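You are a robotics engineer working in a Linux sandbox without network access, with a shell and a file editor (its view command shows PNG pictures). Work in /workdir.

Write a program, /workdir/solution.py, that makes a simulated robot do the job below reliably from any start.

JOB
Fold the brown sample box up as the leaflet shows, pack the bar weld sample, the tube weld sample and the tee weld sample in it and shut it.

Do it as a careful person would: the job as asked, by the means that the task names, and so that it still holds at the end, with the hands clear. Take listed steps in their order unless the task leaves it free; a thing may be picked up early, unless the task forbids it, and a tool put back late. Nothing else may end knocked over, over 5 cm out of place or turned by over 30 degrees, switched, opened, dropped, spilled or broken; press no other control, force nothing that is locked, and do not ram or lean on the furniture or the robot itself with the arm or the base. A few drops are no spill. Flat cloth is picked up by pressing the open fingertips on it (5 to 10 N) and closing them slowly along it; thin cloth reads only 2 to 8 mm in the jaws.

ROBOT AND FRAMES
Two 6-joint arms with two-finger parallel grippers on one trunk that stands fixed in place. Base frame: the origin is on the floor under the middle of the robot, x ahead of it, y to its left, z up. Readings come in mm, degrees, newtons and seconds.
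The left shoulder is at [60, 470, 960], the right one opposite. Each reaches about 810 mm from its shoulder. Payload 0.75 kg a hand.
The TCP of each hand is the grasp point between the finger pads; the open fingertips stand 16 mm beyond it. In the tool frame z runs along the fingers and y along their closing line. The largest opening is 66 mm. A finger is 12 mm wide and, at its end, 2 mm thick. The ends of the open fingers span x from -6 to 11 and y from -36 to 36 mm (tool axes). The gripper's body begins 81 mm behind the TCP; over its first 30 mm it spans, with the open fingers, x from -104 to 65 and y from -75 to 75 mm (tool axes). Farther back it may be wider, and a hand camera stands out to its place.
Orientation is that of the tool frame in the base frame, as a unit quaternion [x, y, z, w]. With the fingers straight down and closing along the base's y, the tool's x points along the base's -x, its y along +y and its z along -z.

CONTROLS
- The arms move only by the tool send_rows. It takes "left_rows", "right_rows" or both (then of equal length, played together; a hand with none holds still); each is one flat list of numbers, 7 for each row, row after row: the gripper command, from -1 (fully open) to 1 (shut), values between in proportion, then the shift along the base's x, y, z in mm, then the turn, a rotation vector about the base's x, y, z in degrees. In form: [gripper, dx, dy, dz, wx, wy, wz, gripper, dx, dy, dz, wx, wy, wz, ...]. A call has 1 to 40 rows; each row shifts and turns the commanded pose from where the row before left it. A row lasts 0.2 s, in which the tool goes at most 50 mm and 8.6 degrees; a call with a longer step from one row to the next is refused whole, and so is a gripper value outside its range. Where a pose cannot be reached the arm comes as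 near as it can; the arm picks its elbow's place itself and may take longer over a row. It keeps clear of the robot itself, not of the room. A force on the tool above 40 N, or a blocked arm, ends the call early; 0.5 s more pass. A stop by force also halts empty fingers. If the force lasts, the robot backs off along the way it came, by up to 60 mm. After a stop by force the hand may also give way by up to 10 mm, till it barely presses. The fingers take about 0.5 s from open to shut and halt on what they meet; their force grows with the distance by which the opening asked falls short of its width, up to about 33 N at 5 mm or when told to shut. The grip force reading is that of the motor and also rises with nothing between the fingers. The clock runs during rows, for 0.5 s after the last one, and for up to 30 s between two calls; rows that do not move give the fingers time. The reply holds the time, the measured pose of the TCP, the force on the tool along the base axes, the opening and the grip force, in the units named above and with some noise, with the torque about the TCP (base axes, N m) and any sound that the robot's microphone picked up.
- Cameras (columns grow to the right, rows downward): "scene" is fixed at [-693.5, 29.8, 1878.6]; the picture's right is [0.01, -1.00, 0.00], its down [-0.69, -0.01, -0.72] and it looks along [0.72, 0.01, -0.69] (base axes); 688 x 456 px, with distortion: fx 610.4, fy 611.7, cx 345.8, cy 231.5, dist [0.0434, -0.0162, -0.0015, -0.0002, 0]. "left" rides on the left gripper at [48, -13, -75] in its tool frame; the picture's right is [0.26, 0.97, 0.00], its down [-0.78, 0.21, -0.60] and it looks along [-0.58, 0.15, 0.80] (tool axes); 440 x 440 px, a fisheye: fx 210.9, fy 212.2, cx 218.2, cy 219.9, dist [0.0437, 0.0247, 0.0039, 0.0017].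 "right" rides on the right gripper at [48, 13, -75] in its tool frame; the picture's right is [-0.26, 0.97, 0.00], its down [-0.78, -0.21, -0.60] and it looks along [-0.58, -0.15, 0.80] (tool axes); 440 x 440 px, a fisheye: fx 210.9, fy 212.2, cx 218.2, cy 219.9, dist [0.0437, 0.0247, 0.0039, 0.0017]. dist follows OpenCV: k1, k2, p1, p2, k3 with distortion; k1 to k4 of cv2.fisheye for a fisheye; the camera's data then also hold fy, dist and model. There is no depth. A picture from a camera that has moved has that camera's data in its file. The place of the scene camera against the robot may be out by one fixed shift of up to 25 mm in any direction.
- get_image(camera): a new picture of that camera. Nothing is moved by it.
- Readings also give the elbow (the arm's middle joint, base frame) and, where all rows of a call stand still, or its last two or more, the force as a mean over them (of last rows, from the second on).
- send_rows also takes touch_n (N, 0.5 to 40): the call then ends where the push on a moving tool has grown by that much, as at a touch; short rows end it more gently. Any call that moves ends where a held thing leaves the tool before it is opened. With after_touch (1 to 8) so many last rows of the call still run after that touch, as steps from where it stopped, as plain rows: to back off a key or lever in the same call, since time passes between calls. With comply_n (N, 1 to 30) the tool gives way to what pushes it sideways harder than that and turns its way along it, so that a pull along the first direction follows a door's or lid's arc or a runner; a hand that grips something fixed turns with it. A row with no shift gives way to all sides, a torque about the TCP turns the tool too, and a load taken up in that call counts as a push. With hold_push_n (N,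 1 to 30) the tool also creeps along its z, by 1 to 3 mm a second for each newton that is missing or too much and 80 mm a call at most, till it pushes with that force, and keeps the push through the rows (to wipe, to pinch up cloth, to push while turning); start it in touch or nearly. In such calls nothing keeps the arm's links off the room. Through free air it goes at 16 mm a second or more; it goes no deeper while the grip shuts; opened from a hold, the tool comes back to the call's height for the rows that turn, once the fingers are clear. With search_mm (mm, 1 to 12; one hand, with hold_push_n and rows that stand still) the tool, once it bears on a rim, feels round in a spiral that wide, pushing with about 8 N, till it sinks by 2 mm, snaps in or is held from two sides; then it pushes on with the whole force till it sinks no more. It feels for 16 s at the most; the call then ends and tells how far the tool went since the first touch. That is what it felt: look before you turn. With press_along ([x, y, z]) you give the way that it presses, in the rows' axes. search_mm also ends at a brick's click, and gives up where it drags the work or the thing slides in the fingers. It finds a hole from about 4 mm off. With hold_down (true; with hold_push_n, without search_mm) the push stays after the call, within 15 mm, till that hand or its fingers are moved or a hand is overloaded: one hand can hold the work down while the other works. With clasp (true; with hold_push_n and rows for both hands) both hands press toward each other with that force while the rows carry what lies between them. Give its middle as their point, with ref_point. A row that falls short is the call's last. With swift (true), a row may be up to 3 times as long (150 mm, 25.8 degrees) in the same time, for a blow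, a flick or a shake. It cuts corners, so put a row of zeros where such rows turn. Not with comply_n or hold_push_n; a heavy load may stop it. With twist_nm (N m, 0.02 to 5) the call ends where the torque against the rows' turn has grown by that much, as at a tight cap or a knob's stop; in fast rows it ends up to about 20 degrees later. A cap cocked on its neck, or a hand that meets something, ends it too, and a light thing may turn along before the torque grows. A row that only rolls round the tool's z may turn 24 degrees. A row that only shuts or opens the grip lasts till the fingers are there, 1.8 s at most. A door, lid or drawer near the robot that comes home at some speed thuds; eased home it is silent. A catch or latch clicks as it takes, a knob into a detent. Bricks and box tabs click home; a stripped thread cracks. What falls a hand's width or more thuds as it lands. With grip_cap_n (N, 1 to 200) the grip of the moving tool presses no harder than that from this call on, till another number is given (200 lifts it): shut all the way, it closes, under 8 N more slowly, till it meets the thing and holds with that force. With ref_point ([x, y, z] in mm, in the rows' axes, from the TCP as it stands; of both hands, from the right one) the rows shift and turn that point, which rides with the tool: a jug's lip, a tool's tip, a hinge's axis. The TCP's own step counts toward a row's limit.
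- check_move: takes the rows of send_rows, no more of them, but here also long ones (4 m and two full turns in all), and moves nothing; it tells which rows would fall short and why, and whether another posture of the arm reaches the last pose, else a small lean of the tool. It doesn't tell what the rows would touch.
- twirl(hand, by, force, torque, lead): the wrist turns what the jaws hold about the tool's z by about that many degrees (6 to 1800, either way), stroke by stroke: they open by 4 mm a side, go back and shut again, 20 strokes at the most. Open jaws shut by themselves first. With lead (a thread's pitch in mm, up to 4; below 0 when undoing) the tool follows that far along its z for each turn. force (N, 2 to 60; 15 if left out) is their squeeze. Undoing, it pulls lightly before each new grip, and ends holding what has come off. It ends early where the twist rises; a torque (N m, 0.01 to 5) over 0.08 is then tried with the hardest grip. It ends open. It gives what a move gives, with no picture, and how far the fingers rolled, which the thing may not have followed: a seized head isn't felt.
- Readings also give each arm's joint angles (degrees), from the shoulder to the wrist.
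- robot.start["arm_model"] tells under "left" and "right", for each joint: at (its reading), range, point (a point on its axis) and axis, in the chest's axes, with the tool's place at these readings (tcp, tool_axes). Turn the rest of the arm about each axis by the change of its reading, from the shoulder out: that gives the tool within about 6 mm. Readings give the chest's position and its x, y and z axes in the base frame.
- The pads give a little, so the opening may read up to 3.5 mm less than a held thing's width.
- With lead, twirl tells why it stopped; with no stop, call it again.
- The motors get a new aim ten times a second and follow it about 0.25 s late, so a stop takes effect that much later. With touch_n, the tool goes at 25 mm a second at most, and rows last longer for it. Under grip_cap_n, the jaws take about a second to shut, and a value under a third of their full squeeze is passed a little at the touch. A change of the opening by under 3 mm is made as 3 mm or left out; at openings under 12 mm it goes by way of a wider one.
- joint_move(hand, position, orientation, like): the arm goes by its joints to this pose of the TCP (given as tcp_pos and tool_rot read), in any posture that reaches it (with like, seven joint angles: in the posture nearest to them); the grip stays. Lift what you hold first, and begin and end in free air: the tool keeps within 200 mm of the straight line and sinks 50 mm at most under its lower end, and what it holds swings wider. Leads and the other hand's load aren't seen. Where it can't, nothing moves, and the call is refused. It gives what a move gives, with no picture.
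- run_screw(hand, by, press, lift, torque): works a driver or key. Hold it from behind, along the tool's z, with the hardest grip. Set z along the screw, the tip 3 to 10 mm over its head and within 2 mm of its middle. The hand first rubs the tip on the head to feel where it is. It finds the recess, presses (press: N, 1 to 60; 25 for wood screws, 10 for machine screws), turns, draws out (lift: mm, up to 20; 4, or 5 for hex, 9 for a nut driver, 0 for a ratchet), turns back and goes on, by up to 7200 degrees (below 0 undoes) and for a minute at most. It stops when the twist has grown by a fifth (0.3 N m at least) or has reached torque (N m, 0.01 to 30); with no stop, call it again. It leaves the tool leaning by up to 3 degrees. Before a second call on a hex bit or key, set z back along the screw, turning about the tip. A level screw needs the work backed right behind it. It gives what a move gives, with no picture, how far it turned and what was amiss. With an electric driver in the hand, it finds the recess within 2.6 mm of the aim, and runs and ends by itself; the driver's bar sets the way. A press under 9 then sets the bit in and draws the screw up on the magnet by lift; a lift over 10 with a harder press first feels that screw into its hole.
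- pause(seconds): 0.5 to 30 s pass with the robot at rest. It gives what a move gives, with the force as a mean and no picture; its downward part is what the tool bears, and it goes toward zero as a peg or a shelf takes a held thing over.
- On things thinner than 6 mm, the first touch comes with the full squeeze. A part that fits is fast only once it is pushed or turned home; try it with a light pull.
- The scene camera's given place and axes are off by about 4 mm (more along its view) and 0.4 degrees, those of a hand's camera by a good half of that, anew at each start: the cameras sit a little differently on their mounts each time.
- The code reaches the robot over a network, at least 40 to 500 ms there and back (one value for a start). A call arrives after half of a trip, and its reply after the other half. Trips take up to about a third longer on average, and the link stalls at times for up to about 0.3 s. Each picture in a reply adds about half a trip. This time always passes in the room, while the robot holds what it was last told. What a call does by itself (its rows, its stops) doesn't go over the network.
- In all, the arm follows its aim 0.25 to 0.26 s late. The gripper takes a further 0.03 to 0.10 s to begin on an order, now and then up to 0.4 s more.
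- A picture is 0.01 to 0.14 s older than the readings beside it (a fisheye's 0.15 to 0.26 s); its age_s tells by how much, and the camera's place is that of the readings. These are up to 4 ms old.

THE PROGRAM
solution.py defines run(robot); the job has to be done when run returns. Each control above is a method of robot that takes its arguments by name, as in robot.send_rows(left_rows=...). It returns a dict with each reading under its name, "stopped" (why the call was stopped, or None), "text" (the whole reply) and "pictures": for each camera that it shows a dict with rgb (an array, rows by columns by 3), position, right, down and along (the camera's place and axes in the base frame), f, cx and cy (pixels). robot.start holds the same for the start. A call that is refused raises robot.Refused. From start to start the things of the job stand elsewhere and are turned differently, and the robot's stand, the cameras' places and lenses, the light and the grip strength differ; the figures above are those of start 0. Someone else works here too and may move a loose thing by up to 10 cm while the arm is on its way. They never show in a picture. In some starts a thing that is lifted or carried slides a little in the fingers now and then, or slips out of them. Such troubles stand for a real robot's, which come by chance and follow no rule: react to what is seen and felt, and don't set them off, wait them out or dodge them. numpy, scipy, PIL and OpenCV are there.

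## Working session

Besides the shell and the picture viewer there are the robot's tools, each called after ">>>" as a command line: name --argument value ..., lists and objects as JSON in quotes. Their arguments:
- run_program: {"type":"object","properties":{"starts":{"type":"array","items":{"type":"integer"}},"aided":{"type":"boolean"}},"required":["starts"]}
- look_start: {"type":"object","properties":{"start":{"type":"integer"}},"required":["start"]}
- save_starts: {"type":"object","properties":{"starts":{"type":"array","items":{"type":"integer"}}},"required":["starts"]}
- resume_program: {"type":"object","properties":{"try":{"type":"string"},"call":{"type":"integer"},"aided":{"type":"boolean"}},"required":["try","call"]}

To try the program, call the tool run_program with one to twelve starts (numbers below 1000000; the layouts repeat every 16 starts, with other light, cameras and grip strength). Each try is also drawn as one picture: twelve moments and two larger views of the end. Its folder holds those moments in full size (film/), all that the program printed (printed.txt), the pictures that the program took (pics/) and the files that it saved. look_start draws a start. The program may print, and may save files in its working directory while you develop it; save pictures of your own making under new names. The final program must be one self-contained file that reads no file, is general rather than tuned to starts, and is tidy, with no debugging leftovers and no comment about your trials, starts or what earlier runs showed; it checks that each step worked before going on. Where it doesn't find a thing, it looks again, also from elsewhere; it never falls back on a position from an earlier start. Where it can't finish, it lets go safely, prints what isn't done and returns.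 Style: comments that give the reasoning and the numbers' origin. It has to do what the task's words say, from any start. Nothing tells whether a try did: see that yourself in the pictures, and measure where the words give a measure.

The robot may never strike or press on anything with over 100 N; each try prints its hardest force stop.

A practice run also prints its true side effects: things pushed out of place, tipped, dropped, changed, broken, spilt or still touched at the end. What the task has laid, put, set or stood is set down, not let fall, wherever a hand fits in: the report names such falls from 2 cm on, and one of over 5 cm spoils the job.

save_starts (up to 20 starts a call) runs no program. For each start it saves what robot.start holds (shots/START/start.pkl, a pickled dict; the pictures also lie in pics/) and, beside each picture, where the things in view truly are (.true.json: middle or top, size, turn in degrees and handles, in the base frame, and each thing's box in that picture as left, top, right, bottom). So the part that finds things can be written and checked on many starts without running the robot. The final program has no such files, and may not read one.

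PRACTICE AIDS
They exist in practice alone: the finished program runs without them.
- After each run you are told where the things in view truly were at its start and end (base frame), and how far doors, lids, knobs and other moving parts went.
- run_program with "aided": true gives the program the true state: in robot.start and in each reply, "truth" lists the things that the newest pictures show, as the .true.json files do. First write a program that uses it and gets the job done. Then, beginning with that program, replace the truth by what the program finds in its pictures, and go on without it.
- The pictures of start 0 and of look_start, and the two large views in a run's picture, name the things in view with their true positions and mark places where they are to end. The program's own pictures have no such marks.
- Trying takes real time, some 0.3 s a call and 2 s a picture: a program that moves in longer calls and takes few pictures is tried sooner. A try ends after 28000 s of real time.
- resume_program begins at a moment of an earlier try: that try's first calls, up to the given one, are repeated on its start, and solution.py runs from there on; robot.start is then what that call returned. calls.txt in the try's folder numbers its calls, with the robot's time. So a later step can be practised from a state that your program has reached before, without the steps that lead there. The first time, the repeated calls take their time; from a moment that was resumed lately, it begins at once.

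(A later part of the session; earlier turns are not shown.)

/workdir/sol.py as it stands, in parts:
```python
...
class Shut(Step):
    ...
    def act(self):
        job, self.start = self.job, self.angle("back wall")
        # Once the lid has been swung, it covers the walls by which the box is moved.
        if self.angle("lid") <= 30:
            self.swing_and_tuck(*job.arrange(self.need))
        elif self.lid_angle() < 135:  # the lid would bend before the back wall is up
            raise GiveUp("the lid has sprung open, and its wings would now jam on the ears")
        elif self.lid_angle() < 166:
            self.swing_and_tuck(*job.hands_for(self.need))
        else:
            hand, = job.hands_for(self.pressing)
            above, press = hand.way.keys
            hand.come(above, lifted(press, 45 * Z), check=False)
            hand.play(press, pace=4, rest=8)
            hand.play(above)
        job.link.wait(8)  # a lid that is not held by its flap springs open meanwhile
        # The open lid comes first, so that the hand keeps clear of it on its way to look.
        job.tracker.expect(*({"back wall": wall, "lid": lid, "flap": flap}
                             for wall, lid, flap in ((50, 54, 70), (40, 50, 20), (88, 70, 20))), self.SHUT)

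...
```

```bash
cd /workdir && grep -B3 -A24 "Shut#1" runs/065_start48/trace.txt | grep -v "travel\|view_of\|regain" | sed 's/ bar=.*//; s/ tee=.*//; s/ tub=.*//; s/swing_and_tuck/s/' | cut -c1-150; ./s 065_start48 | grep -o "\[[0-9]*\]lw.*" | cut -c1-700
```

```text
#   look 617 @413,45,-34 e-0,3,0 
# [617] 1180s Shut#1
#  hands [('l', '-35,82,0', 1), ('r', '50,-82,0', -1)] 2
619 come:1313 r e1,-2,-2 F-0,-7,5 g0.0 
620 trim:360 r e-0,-1,-2 F-0,-7,5 g0.0 
621 trim:360 r e-2,0,0 F-0,-6,5 g0.0 
622 s:2021 r e-1,-1,-0 F-1,-11,23 g0.0 
624 come:1313 l e-1,3,-3 F2,1,3 g66.0 
625 trim:360 l e-1,-1,-3 F2,1,-2 g66.0 
626 trim:360 l e-0,-1,-0 F-3,-1,-4 g66.0
627 s:2024 l e9,19,32 F-2,6,30 g66.0 lid=42 lw=79
628 s:2028 l e10,11,35 F-15,5,25 g54.9 flap=86 iw=93
629 s:2029 l e13,33,67 F10,-3,8 g44.1 stopped in row 4 (left hand): the force on the tool passed its limit at 40 N (th lid=37 wt=85 flap=114 @=415,42,
# ! 629 To shut the lid: stopped in row 4 (left hand): the force on the tool passed its limit at 40 N (the readings are from after the stop); the comm
630 withdraw:2248 l e1,-8,-2 F0,1,-4 g62.4 flap=66
631 withdraw:2249 l e-0,-15,10 F-21,11,-5 g62.1 bw=41 @=414,42,-33
632 withdraw:2248 r e-0,4,9 F-0,-3,4 g17.4
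633 withdraw:2249 r e-2,3,11 F-0,8,-8 g18.0 lid=18
#   look 636 @414,42,-33 e-1,6,-0 bw=41(+3) lid=18(-4)
# [636] 1214s Shut#2
#  hands [('l', '-35,82,0', 1), ('r', '50,-82,0', -1)] 4
[365]lw m >0 >25 [391]lw >83 [409]rw m >0 >9(+12) [434]rw !447 the jaws did not get the right wing. >11 [452]rw >32 [467]rw >91 [484]flap >26 [498]flap >65 [510]BendBack m >bw=0 >bw=32 [534]Pack !538 the sample is not where it was seen. > [543]Pack !548 the sample is not where it was seen. > [550]Pack > [572]Pack > [596]Pack > [617]Shut !629 stopped in row 4 (left hand):  at 40 N  >bw=41 lid=18 [636]Shut !650 stopped in row 6 (left hand):  at 40 N  >bw=83(-37) lid=32(-12) flap=78(-11) [657]Shut !691 stopped in row 7 (left hand):  at 49 N ?? >bw=43 lid=22 flap=95(-29) [702]Shut m???????? >bw=12 lid=31(-5) >bw=12 lid=31 flap=95(-18) >bw=12 lid=31 flap=95(-16) !737 Stopped: it did not work in 4
```

```bash
cd /workdir; ls; wc -l src/*
```

```text
__pycache__
all.sh
an1.py
an2.py
an3.py
an4.py
build.sh
cfg.txt
dev.py
dv.py
e1.py
ed.py
exp.py
fake.py
fk.py
hc.py
hue.py
jm.py
kin.py
lib.py
maps
maps.py
mo.py
o
old
ops.py
out.txt
pics
plan_view.py
pv.py
pw.py
runs
s
sb.py
sheet.py
shots
sol.py
solution.py
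src
st.py
start0
stub.py
sv.py
sv2.py
tv.py
tv2.py
tv3.py
v
   159 src/1_geometry.py
   202 src/2_arm.py
   147 src/3_box.py
   347 src/4_vision.py
   223 src/5_bench.py
   182 src/6_planner.py
   880 src/7_steps.py
   353 src/8_job.py
  2493 total
```

```bash
cd /workdir; cat src/7_steps*
```

```text
# ------------------------------------------------------------- hands on card

FLOOR_X, FLOOR_Y = PANEL["floor"].outline[0]


def across(u, z, lean=0, gap=0, finger=0, push=(0, 0), opening=None):
    """A pose with the jaws across a crease: u inward from it, z up, the body leaning inward.

    (u, z) is the inner fingertip's place for finger 1, the outer one's for -1
    and else their middle, with the tips gap apart; opening is what the jaws
    are told, where that differs.
    """
    tool = tool_axes(vec(0, -sin(lean), -cos(lean)), vec(0, -cos(lean), sin(lean)))
    return Pose(vec(0, u, z) + tool[:, 1] * finger * gap / 2, tool,
                gap if opening is None else opening, vec(0, *push))


def backed(pose, distance):
    return lifted(pose, -pose.tool[:, 2] * distance)


def crease_frame(name, along=0):
    """Origin and heading of the frame of across() for a crease that lies on the bench."""
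    panel = PANEL[name]
    heading = atan2(panel.outward[0], -panel.outward[1])
    return panel.hinge * (1, 1, 0) + turn(Z, heading) @ X * along, heading


def on_panel(radius, angle, outside=0, hinge=(0, CARD / 2)):
    """(u, z) of a point on a panel folded up by an angle, or some mm outside it."""
    return hinge + radius * vec(-cos(angle), sin(angle)) - outside * vec(sin(angle), cos(angle))


class Hand:
    """An arm at work in the frame of a way."""

    def __init__(self, job, way):
        self.job, self.way, self.arm = job, way, job.arms[way.side]

    def world(self, pose, place=None):
        x, y, yaw = self.job.tracker.place() if place is None else place
        return moved(self.way.in_box(pose), vec(x, y, self.job.tracker.height() + self.arm.rise), turn(Z, yaw))

    def play(self, *poses, **options):
        self.arm.play(*map(self.world, poses), **options)

    def come(self, hover, pose, check=True):
        """Go to a pose by way of another, from which the box is looked at once more."""
        self.job.travel(self.arm, self.world(hover), rest=2 * check)
        if check:
            self.job.confirm(self.arm)
        self.play(pose, pace=18)
        self.arm.trim()

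    def feel_height(self):
        """The hand is pressed down on the flat card, so what it is off its aim is an error in height."""
        self.arm.rise = np.clip(self.arm.rise + self.arm.error()[2], -4, 4)

    def follow(self):
        """The hand has taken the box along to where it now is; move the frame there too."""
        self.job.tracker.mean[ORIGIN][:2] += self.arm.error()[:2]

    def take_along(self, places, poses, pace=25):
        """Play poses that take the box through some places."""
        tracker = self.job.tracker
        tracker.may_have_moved()
        stations = [(tracker.place(), self.arm.aimed()), *zip(places, poses)]
        try:
            self.arm.play(*poses, pace=pace, rest=1)
        finally:  # even if the move is cut short, the box has come as far as the hand
            now = self.arm.aimed()
            tracker.mean[PLACE], _ = min(stations, key=lambda station: (
                norm(station[1].tip - now.tip) + norm(rotation_vector(station[1].tool @ now.tool.T))))

    def grip(self, pose, what):
        self.play(pose._replace(gap=0), least=3)
        self.check_grip(what)

    def check_grip(self, what):
        # Card reads about 2 mm between the pads, empty jaws 0.
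        if not 0.8 < self.arm.opening() < 7:
            raise Setback(f"the jaws did not get the {what}")

    def let_go(self, gap, distance):
        pose = self.arm.aimed()._replace(gap=gap, push=NO_FORCE)
        self.arm.play(pose, least=3, cap=FULL_GRIP)
        self.arm.play(backed(pose, distance))

    def hold_down(self, pose, force):
        self.come(lifted(pose, 70 * Z), lifted(pose, 8 * Z))
        self.play(pose._replace(push=-force * Z), least=3)


def wall_grip(angle):
    return across(*on_panel(24, angle), max(angle, 60) - 90, 26)


def box_grips(angles):
    """Ways to move the box, and whether they can turn it: by a side wall once one stands."""
    walls = [name for name in ("left side", "right side") if angles[name] > 45]
    if walls:
        return [way for name in walls for along in (-45, 0, 45)
                for way in ways([wall_grip(angles[name])], *crease_frame(name, along))], True
    return [way for y in (0, 205) for heading in (0, 90)
            for way in ways([across(0, CARD, gap=OPEN)], vec(0, y, 0), heading)], False


def carry(hand, path):
    pose = hand.way.keys[0]
    hand.come(backed(pose, 55), pose)
    hand.grip(pose, "side wall")
    hand.take_along(path, [hand.world(pose._replace(gap=0), place) for place in path])
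    hand.let_go(20, 55)


def drag(hand, path):
    """Slide the flat blank under the open fingertips; pads hold on card better than the bench does."""
    pose, press = hand.way.keys[0], 5  # as the arm sets off, its friction adds up to 25 N to the reading
    hand.come(lifted(pose, 80 * Z), lifted(pose, 4 * Z))
    hand.play(pose._replace(push=-10 * Z), least=3)
    hand.feel_height()
    hand.play(pose._replace(push=-press * Z), least=2)
    poses = [hand.world(pose, place) for place in path]
    tips = [hand.arm.aimed().tip] + [p.tip for p in poses]
    pushes = [press * (0.35 * unit(after - before) - Z) for before, after in zip(tips, tips[1:])]
    hand.take_along(path, [p._replace(push=push) for p, push in zip(poses, pushes)], pace=11)
    hand.arm.play(lifted(poses[-1], 3 * Z), least=2)
    hand.arm.play(lifted(poses[-1], 60 * Z))


# ---------------------------------------------------------- hands on samples

TIP_HEIGHT = 7       # above the tee's flange, and well down the flat bar's side
SPREAD = 54          # 9 mm to spare on each side of the widest sample
LIFT, LOAD = 95, 45  # a carried sample, which reaches 45 mm from the fingertips, clears the walls
SHARED_ZONE = vec(400, 50)  # the middle of where both hands can work on the box


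def inspect(job, arm, pose):
    """The sample at a pose, seen afresh and more from above than the hand will come."""
    job.make_room(arm.side)
    tilt = np.cross(pose.tool[:, 2], -Z) * 60
    # From 170 mm back the camera takes the sample in past the fingertips.
    for distance, share in ((170, 0.4), (230, 0.7)):
        job.travel(arm, backed(Pose(pose.tip, turn_by(share * tilt) @ pose.tool), distance), rest=2)
        if any(norm(sample.centre - pose.tip[:2]) < 25 for sample in job.bench.spot_samples(job.picture(arm))):
            break
    return job.bench.sample_near(pose.tip[:2], 25)


def overhang(tool):
    """How far the lowest corner of the spread fingertips lies below their middle."""
    return abs(tool[..., 2, :2]) @ (6, SPREAD / 2)


def grasps(job, sample):
    """(cost, side, pitch, pose) of the grasps in reach, best first.

    The hand leans to reach farther: along the sample (pitch), a little across
    it, or askew; the closing jaws turn the sample into line.
    """
    trials = np.array(list(itertools.product(
        (0, 180), (0, -12, 12, -24, 24, -36, 36), (0, -10, 10), (0, -15, 15, -30, 30, -42, 42))))
    half, skew, roll, pitch = trials.T
    tools = turn(Z, sample.heading + half + skew) @ turn(X, roll) @ turn(Y, pitch) @ tool_axes(-Z, Y)
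    heights = np.maximum(TIP_HEIGHT, 2 + overhang(tools))
    tips = np.c_[np.tile(sample.centre, (len(tools), 1)), job.tracker.height() + heights]
    balls = hand_balls(tips, tools, SPREAD)
    with job.bench.without([sample]):
        room = job.bench.room(balls, HAND_RADII)
    crowded = -np.minimum(room, 5) - cloud_room(balls, HAND_RADII, job.tracker.shape().cloud()).clip(0, 10)
    found = []
    for side in SIDES:
        margin = path_margin(inverse(side, tips[:, None] + np.outer((0, LIFT), Z), tools[:, None]))
        cost = abs(trials) @ (0, 0.35, 0.5, 0.1) - np.minimum(margin, 20) + crowded
        found += [(cost[k], side, pitch[k], Pose(tips[k], tools[k], SPREAD))
                  for k in np.flatnonzero((margin > job.caution) & (room > -15))]
    return sorted(found, key=lambda grasp: grasp[0])


def check_load(arm):
    if arm.opening() < 1.5:  # the thinnest part, the tee's web, reads over 3
        raise Setback("the sample is not in the jaws")


def take_up(job, arm, pose):
    """Grip the sample at a pose and lift it; return the pose at which it was held on the bench."""
    sample = job.bench.sample_near(pose.tip[:2], 20)
    job.travel(arm, backed(pose, 50), rest=2)
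    if job.bench.bare_spots(sample, job.picture(arm)):
        raise Setback("the sample is not where it was seen")
    arm.play(backed(pose, 25))
    arm.trim()
    arm.play(pose, pace=12, rest=1)
    if arm.error()[2] > 7:
        raise Setback("a finger has landed on the sample")
    # Far from the box, on which the arms are calibrated, the bench's height has to be felt.
    touch = pose._replace(tip=np.r_[pose.tip[:2], job.tracker.height() + overhang(pose.tool)], push=-10 * Z)
    arm.play(touch, least=2, rest=1)
    bench_height = job.tracker.height() + np.clip(arm.error()[2], -5, 8)
    held = Pose(np.r_[pose.tip[:2], bench_height + TIP_HEIGHT], pose.tool, 0)
    arm.play(lifted(pose, (bench_height - job.tracker.height() + 1) * Z), least=2)
    arm.play(held, least=4)
    job.bench.forget(sample.centre)
    check_load(arm)
    arm.play(lifted(held, LIFT * Z))
    check_load(arm)
    return held


def set_down(arm, pose):
    arm.play(lifted(pose, 14 * Z), pace=15)
    arm.trim()
    check_load(arm)
    arm.play(pose._replace(push=-2 * Z), pace=5, rest=1)
    free = pose._replace(gap=max(arm.opening() + 11, 16))
    arm.play(free, least=3)
    arm.play(lifted(free, 75 * Z))


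@contextmanager
def carrying(job, arm, pose):
    """Hold a sample; after a setback it is put back, for letting go would drop it."""
    held = take_up(job, arm, pose)
    try:
        yield
    except Setback:
        if arm.opening() > 1.5 and arm.gap == 0:
            job.travel(arm, lifted(held, LIFT * Z), load=LOAD)
            set_down(arm, held)
        raise


def way_aside(job, sample, swept):
    """The arm, grasp and pose to set down that best put a sample out of a cloud's way, or None."""
    bench, cloud, size = job.bench, job.tracker.shape().cloud(), sample.length / 2
    spots = bench_grid(25, job.tracker.height() + TIP_HEIGHT, 0, (PLATFORM_EDGE, -600), (800, 700)).reshape(-1, 3)
    found = [grasp for grasp in grasps(job, sample)
             if cloud_room(hand_balls(*grasp[3][:3]), HAND_RADII, cloud) > 0]
    best, plan = -np.inf, None
    with bench.without([sample]):
        room = np.min([bench.room(spots[:, None], size), cloud_room(spots[:, None], size + 25, cloud),
                       bench.support(spots) - size], 0)
        spots = spots[(room > 15) & (cloud_room(spots[:, None], size, swept) > 15)]
        merit = (cloud_room(spots[:, None], size, swept).clip(max=100) - norm(spots[:, :2] - sample.centre) / 8
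                 + norm(spots[:, :2] - SHARED_ZONE).clip(max=400) / 2)
        for cost, side, _, pose in {grasp[1]: grasp for grasp in found[::-1]}.values():
            for tool in turn(Z, np.arange(0, 360, 30)) @ pose.tool:
                balls = hand_balls(spots, tool, SPREAD)
                margin = np.min([path_margin(inverse(side, spots[:, None] + np.outer((0, LIFT), Z), tool)),
                                 bench.room(balls, HAND_RADII), cloud_room(balls, HAND_RADII, cloud)], 0)
                total = np.where(margin > 25, merit - cost, -np.inf)
                if total.max(initial=-np.inf) > best:
                    best, plan = total.max(), (job.arms[side], pose, Pose(spots[total.argmax()], tool, 0))
    return plan


def set_aside(job, sample, swept):
    plan = way_aside(job, sample, swept)
    if plan:
        sample = inspect(job, *plan[:2])
        plan = way_aside(job, sample, swept)
    if not plan:
        slide_sample(job, sample, swept)
        return
    arm, pose, spot = plan
    job.make_room(arm.side)
    with carrying(job, arm, pose):
        job.travel(arm, lifted(spot, LIFT * Z), load=LOAD)
        set_down(arm, spot)
    heading = atan2(spot.tool[1, 1], spot.tool[0, 1]) + 90
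    job.bench.set_samples(job.bench.samples + [sample._replace(centre=spot.tip[:2], heading=heading)])


def slide_sample(job, sample, swept):
    """Draw a sample along under the fingertips, to within easy reach and out of a cloud's way."""
    bench, height = job.bench, job.tracker.height()
    shifts = np.array([turn(Z, bearing) @ X * length for bearing in range(0, 360, 15) for length in (70, 110, 150, 190)])
    paths = np.r_[sample.centre, height + SAMPLE_HEIGHT / 2] + np.linspace(0, 1, 8)[:, None] * shifts[:, None]
    spots, size, cloud = paths[..., None, :], sample.length / 2, job.tracker.shape().cloud()
    with bench.without([sample]):
        room = np.min([bench.room(spots, size), cloud_room(spots, size, cloud), bench.support(paths) - size], 0)
        ends = paths[:, -1]
        reach = np.min([norm((ends - SHOULDER[side])[:, :2]) for side in SIDES], 0)
        # Within 580 mm of a shoulder the hand can take a sample whichever way it lies.
        merit = (cloud_room(spots[:, -1], size, swept).clip(max=70) + 2 * room[:, -1].clip(max=35)
                 - (reach - 580).clip(0) - norm(shifts) / 8
                 + 10 * (room.min(1) - room[:, 0].clip(max=10)).clip(max=0))
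        path = paths[merit.argmax()]
        trials = list(itertools.product(range(0, 360, 20), range(-50, 51, 10)))
        tools = np.array([turn(Z, yaw) @ turn(Y, pitch) @ tool_axes(-Z, Y) for yaw, pitch in trials])
        balls = hand_balls(path[:, None] + SAMPLE_HEIGHT / 2 * Z, tools, 0)
        clear = np.minimum(bench.room(balls, HAND_RADII), cloud_room(balls, HAND_RADII, cloud)).min(0) + 10
    margins = {side: np.minimum(joint_margin(inverse(side, path[:, None], tools)).min(0), clear) for side in SIDES}
    side = max(SIDES, key=lambda side: margins[side].max())
    if margins[side].max() < -10:
        raise OutOfReach()
    # Among the easy ways, the one with the camera on the upper side sees the sample best.
    arm, tool = job.arms[side], tools[(margins[side].clip(max=30) + 5 * tools[:, 2, 0]).argmax()]
    sample = inspect(job, arm, Pose(path[0], tool))
    start = Pose(np.r_[sample.centre, height + SAMPLE_HEIGHT + 12], tool, 0)
    job.travel(arm, lifted(start, 40 * Z))
    arm.play(start)
    arm.trim()
    # Aimed at the tee's flange, the springy arm presses harder on the taller samples.
    start = start._replace(tip=np.r_[sample.centre, height + 6], push=-4 * Z)
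    end = start._replace(tip=np.r_[path[-1, :2], height + 6], push=3 * unit(path[-1] - path[0]) - 4 * Z)
    arm.play(start, pace=8, rest=1)
    arm.play(end, pace=12, rest=1)
    arm.play(lifted(end, 60 * Z), pace=12)
    bench.set_samples([other._replace(centre=end.tip[:2]) if other is sample else other for other in bench.samples])
    job.travel(arm, backed(end._replace(gap=OPEN), 200), rest=2)
    bench.spot_samples(job.picture(arm))


# ---------------------------------------------------------------- the steps
< truncated lines 318-580 >
...under(self, angle, outside, push=(0, 0)):
        """At the front wall's outer face; a low wall is taken farther out, lest the floor lift."""
        u, z = on_panel(np.interp(angle, (30, 90), (42, 27.5)), angle, outside)
        return self.pushing(u, max(z, 9), push=push)

    def before(self, angle):
        return lifted(self.under(angle, 9), -30 * Y)

    @staticmethod
    def top(z, force=0):
        return across(22, z, -60, push=(force / 4, -force))

    def done(self):
        return self.angle("front wall") > 78 and self.angle("wall top") + self.angle("inner wall") > 160

    def close(self):
        self.job.tracker.lock(self.LATCHED | {f"{side} {part}": 89.5 for side in SIDES for part in ("side", "front ear")})

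    def needs(self):
        return [self.need]

    def act(self):
        pusher, pincher = self.job.arrange(self.need)
        hold, start = self.hold(np.sign(pincher.way.origin[0])), self.angle("front wall")
        pincher.hold_down(hold, 20)
        pusher.come(backed(self.before(start), 50), self.before(start), check=False)
        self.job.tracker.expect(self.LATCHED, self.SPRUNG, {name: self.angle(name) for name in self.SPRUNG},
                                nudged=("left side", "right side"))
        pusher.play(self.under(start, 9), pace=10)
        pusher.play(*(self.under(angle, 4, (3, 0)) for angle in start + (90 - start) * steps(10)), rest=2)
        pusher.play(self.pushing(-3, 28, 29, (3, -2)), least=6)
        pusher.play(self.pushing(-3, 28, 29, (2, -14)), least=3, rest=2)

        pincher.play(lifted(hold, 70 * Z), self.OVER)
        pincher.arm.trim()
        pincher.play(across(13, 22, 0, 31), across(8, 16.5, 3, 21, push=(0, -6)), pace=4, least=5)
        pincher.play(self.PINCH, least=4)
        pusher.play(self.pushing(-3, 26, 29, (3, -14)), least=3, rest=4)
        if not 7 < pincher.arm.opening() < 17:
            raise Setback("the walls did not come together")

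        clear = self.pushing(-6, 30, 44)
        pusher.play(clear, least=3)
        pusher.play(backed(clear, 30), backed(self.top(68), 45))
        pusher.play(self.top(66), pace=15)
        pusher.arm.trim(1.5)
        clicks = self.job.link.clicks
        self.press_home(pusher, pincher, clicks)
        pusher.play(self.top(62), backed(self.top(75), 50))
        pincher.let_go(34, 65)
        if self.job.link.clicks >= clicks + 2:  # one for each tab
            self.job.tracker.assume(self.LATCHED, 2)

    def press_home(self, pusher, pincher, clicks):
        pusher.play(self.top(56), least=2)
        # A light pinch that is pushed down slides on the front wall and drags the inner one along.
        for squeeze, drag_down in ((8, 10), (12, 16), (15, 21)):
            pinch = self.PINCH._replace(push=-drag_down * Z)
            pincher.play(pinch, least=3, cap=squeeze)
            for force in (15, 25, 30, 33):
                if force > -pusher.arm.push[2] and pusher.arm.force() < 33:  # the robot stops at 40 N
                    pusher.play(self.top(53, force), least=3, firm=True, rest=1)
            self.job.link.wait(6)
            pincher.play(pinch._replace(gap=16), least=3, rest=2, cap=FULL_GRIP)
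            if self.job.link.clicks > clicks:
                break


class BendBack(Step):
    """Crease the back wall by tipping the finished tray over it, the lid lying on the bench."""

    PEAK = 92

    def __init__(self, job):
        super().__init__(job, "fold up the back wall", "back wall")
        swept = Shape(dict.fromkeys(HINGES, 0) | {"back wall": 20}).cloud()[FACE_POINTS[:, 1] > FLOOR_Y]
        self.need = alone(way for x in (-FLOOR_X, FLOOR_X) for way in ways(
            [backed(self.pose(0, 24), 60)] + [self.pose(angle) for angle in (0, 45, self.PEAK)],
            vec(x, FLOOR_Y, 0), cloud=swept))

    @staticmethod
    def pose(angle, gap=0, press=0):
        # The hand starts leaning back by half the swing, and so ends leaning forward by as much.
        swing = turn(-X, angle)
        return Pose(CARD / 2 * Z + swing @ vec(0, -56.5, 18.5), swing @ turn(X, 42) @ tool_axes(-Z, X),
                    gap, -press * Z)

    def done(self):
        return self.angle("back wall") > 25

    def needs(self):
        return [self.need]

    def act(self):
        hand, = self.job.arrange(self.need)
        entry = self.pose(0, 24)
        hand.come(backed(entry, 60), entry)
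        hand.grip(entry, "side wall")
        self.job.tracker.expect({"back wall": 38}, {"back wall": 10}, nudged=["lid"])
        hand.play(*(self.pose(self.PEAK * t, press=3) for t in steps(18)))
        self.job.link.wait(5)
        hand.play(*(self.pose(self.PEAK * (1 - t)) for t in steps(16)))
        hand.let_go(18, 60)


class Shut(Step):
    """Push the lid over from behind while the other hand holds the box down by its front wall.

    The outer finger does the pushing; near the end the inner one draws the flap
    in, so that it passes behind the front wall.  The wings follow their slope.
    """

    patience = 4
    SHUT = {"back wall": 87, "lid": 92, "flap": 87}

    def __init__(self, job):
        super().__init__(job, "shut the lid", "back wall", "lid", "flap")
        self.start, self.seen_shut = 38, False
        keys = [backed(self.pose(38, outside=12), 70)] + [self.pose(angle) for angle in (38, 75, 100, 135, 152)]
        keys += [self.tucking(169, 38), self.pose(180, lean=-10)]
        self.need = [option for sign in (1, -1) for option in together(
            ways(keys, *crease_frame("back wall", -35 * sign)),
            ways([backed(self.holding(72), 45), self.holding(51)], *crease_frame("front wall", -50 * sign)))]
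        self.pressing = alone(way for heading in range(0, 360, 90) for way in ways(
            [across(0, 150, 20), across(0, 52, 20, push=(0, -12))], -40 * Y, heading))

    @staticmethod
    def holding(z, force=0):
        # The fingers lie on the wall's top, which is 10 mm wide, and leave the flap's way behind it free.
        return across(4, z, -68, push=(0, -force))

    def pose(self, angle, gap=OPEN, lean=None, radius=None, outside=CARD / 2, press=0):
        """The push on the lid when it is at an angle to the bench; the back wall rises first."""
        if lean is None:
            # From 150 degrees on the jaws slant by 30 to the lid, which sets the inner tip
            # on the flap's face.  Any steeper, and they would squeeze it edge-on.
            lean = np.interp(angle, (38, 75, 100, 152, 180), (-35, -15, 0, 0, 30))
        if radius is None:
            radius = np.interp(angle, (135, 152), (125, 110))  # the open jaws just span the flap
        hinge = on_panel(WIDTH["back wall"], min(90, self.start + max(0, angle - self.lid_angle())))
        # A finger that leans over the lid meets its far edge before its tip does.
        outside += max(0, (WIDTH["lid"] - radius) * sin(90 + lean - angle))
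        return across(*on_panel(radius, angle, outside, hinge), lean, gap, -1, (0, -press))

    def tucking(self, angle, gap):
        # The flap's spring takes some 4 N, under which the lid gives 4 mm till its wings bear on the ears.
        return self.pose(angle, gap, angle - 143, 106)._replace(push=-4 * Y)

    def lid_angle(self):
        return self.start + max(0, self.angle("lid"))

    def done(self):
        return self.seen_shut

    def needs(self):
        return [self.need]

    def act(self):
        job, self.start = self.job, self.angle("back wall")
        # Once the lid has been swung, it covers the walls by which the box is moved.
        if self.angle("lid") <= 30:
            self.swing_and_tuck(*job.arrange(self.need))
        elif self.lid_angle() < 135:  # the lid would bend before the back wall is up
            raise GiveUp("the lid has sprung open, and its wings would now jam on the ears")
        elif self.lid_angle() < 166:
            self.swing_and_tuck(*job.hands_for(self.need))
        else:
            hand, = job.hands_for(self.pressing)
            above, press = hand.way.keys
            hand.come(above, lifted(press, 45 * Z), check=False)
            hand.play(press, pace=4, rest=8)
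            hand.play(above)
        job.link.wait(8)  # a lid that is not held by its flap springs open meanwhile
        # The open lid comes first, so that the hand keeps clear of it on its way to look.
        job.tracker.expect(*({"back wall": wall, "lid": lid, "flap": flap}
                             for wall, lid, flap in ((50, 54, 70), (40, 50, 20), (88, 70, 20))), self.SHUT)

    def swing_and_tuck(self, hand, holder):
        first = min(self.lid_angle(), 150)
        entry = self.pose(first, outside=12)
        holder.come(backed(self.holding(72), 45), self.holding(62), check=False)
        holder.play(self.holding(51, 10), least=4, firm=True)
        hand.come(backed(entry, 70), entry, check=False)
        self.job.tracker.expect({"back wall": self.start, "lid": first - self.start})
        hand.play(*(self.pose(first + (152 - first) * t) for t in steps((152 - first) / 4.5)))
        # The flap's edge comes level with the wall's top at 165 degrees.  An opening of 38 mm
        # holds it 15 mm behind the wall; should it land on top all the same, the hand stays high.
        for gap in (38, 32, 26):
            hand.play(self.tucking(154, gap), pace=3, least=6, rest=1)
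            hand.play(self.tucking(162, gap), self.tucking(169, gap), pace=4, rest=2)
            if hand.arm.error()[2] < 5:
                break
            hand.play(self.pose(153, gap + 12), pace=6)
        hand.play(self.pose(171, 50, 14), self.pose(173, 60, 0), pace=4, least=4)
        press = self.pose(180, lean=-10, radius=120, press=12)
        hand.play(press, pace=3, rest=3)
        # The press on the lid holds the box, should the holder's fingertips have caught in the wall's top.
        holder.play(self.holding(51), lifted(self.holding(52), -16 * Y), backed(self.holding(72), 70), least=4)
        hand.play(lifted(press, 10 * Z), lifted(press, 80 * Z), least=3)
        self.job.park(holder.arm)

    def check(self):
        """Judge the lid from a slanting view; from straight above, its angle does not show."""
        tracker = self.job.tracker
        for afresh in (False, True, True, True):
            view = self.job.look(afresh)
            if unit(view.eye - tracker.mean[ORIGIN])[2] < cos(35):
                break
        shut = Shape(tracker.angles() | self.SHUT, tracker.mean[ORIGIN], tracker.mean[YAW])
        # A lid that is 8 degrees ajar adds a twenty-fifth to the box's picture, a flap left outside more.
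        self.seen_shut = view.stray_card(shut) < 0.03 and self.angle("back wall") + self.angle("lid") > 168


class Pack(Step):
    """Set the samples down side by side in the tray, their long sides along its sides."""

    COUNT = 3
    SLOTS = (0, -48, 48)  # leave a finger's room beside the widest sample, 36 mm
    patience = 14

    def __init__(self, job):
        super().__init__(job, "pack the three weld samples")
        self.packed = []  # where they lie along the tray's x
        self.vain_searches = 0

    def done(self):
        return len(self.packed) >= self.COUNT

    def options(self, side, pitch, grasp):
        """Ways to set down a sample taken at a pitch; up to 15 degrees of that it can right itself."""
        angles, found = self.job.tracker.angles() | Latch.LATCHED, []
        cloud = Shape(angles | {"back wall": max(angles["back wall"], 30)}).cloud()
        balls = hand_balls(grasp.tip + np.outer((0, LIFT), Z), grasp.tool, grasp.gap)
        berth = Berth(balls.reshape(-1, 3), np.tile(HAND_RADII, 2), cloud, side)
        free = sorted(self.SLOTS, key=lambda x: -min([abs(x - other) for other in self.packed] + [40]))
        for x, heading, less in itertools.product(free[:self.COUNT - len(self.packed)], (90, -90), (0, 15)):
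            lean = np.sign(pitch) * max(0, abs(pitch) - less)
            pose = Pose(vec(0, 0, CARD + TIP_HEIGHT), turn(Y, lean) @ tool_axes(-Z, Y), 34)
            way = Way(side, 1, [pose, lifted(pose, LIFT * Z)], x * X, heading)
            if abs(lean) <= 30 and cloud_room(way.balls, way.radii, cloud) > -8:
                found.append((way, berth))
        return found

    def choices(self, sample):
        """For each hand and pitch that will do, the best grasp and the options to set down."""
        best = {}
        for grasp in grasps(self.job, sample):
            best.setdefault(grasp[1:3], grasp)
        least = min((grasp[0] for grasp in best.values()), default=0)
        return [(grasp, self.options(*grasp[1:])) for grasp in best.values() if grasp[0] < least + 20]

    def need(self, sample):
        return [option for _, options in self.choices(sample) for option in options]

    def needs(self):
        return [need for need in map(self.need, self.job.bench.samples) if need]

    def plan(self, sample):
        """The grasp and the way to set down that do best together, where the box now lies."""
        pairs = [(grasp[0] - min(margin, 20), grasp, option[0]) for grasp, options in self.choices(sample) if options
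                 for margin, option in zip(self.job.margins(options), options) if margin >= self.job.caution - 3]
        if not pairs:
            raise Setback("no hand can bring the sample to the tray")
        _, (_, side, _, pose), way = min(pairs, key=lambda pair: pair[0])
        return self.job.arms[side], pose, way

    def act(self):
        job = self.job
        if not job.bench.samples:
            job.search(1)
            self.count_in_tray()
            self.vain_searches = 0 if job.bench.samples or self.done() else self.vain_searches + 1
            if self.vain_searches == 3:
                raise GiveUp("a sample is not to be found")
            return
        sample = max(job.bench.samples, key=lambda s: max(job.margins(self.need(s)), default=-999))
        try:
            job.arrange(self.need(sample), park=False)
        except OutOfReach:
            slide_sample(job, job.bench.sample_near(sample.centre, 130), job.tracker.shape().cloud())
            return
        arm, pose, way = self.plan(job.bench.sample_near(sample.centre, 130))
        picker, pose, way = self.plan(inspect(job, arm, pose))
        if picker is arm:
            self.fetch(arm, pose, Hand(job, way))

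    def fetch(self, arm, pose, hand):
        setting, above = (key._replace(gap=0) for key in hand.way.keys)
        with carrying(self.job, arm, pose):
            self.job.travel(arm, hand.world(above), rest=2, load=LOAD)
            check_load(arm)
            self.job.confirm(arm)
            set_down(arm, hand.world(setting))
        self.packed.append(hand.way.origin[0])
        self.job.tracker.may_have_moved()

    def count_in_tray(self):
        """Note samples that have come to lie in the tray otherwise than by being set there."""
        for x in self.job.samples_in_tray():
            if all(abs(x - other) > 18 for other in self.packed):
                self.packed.append(x)
```

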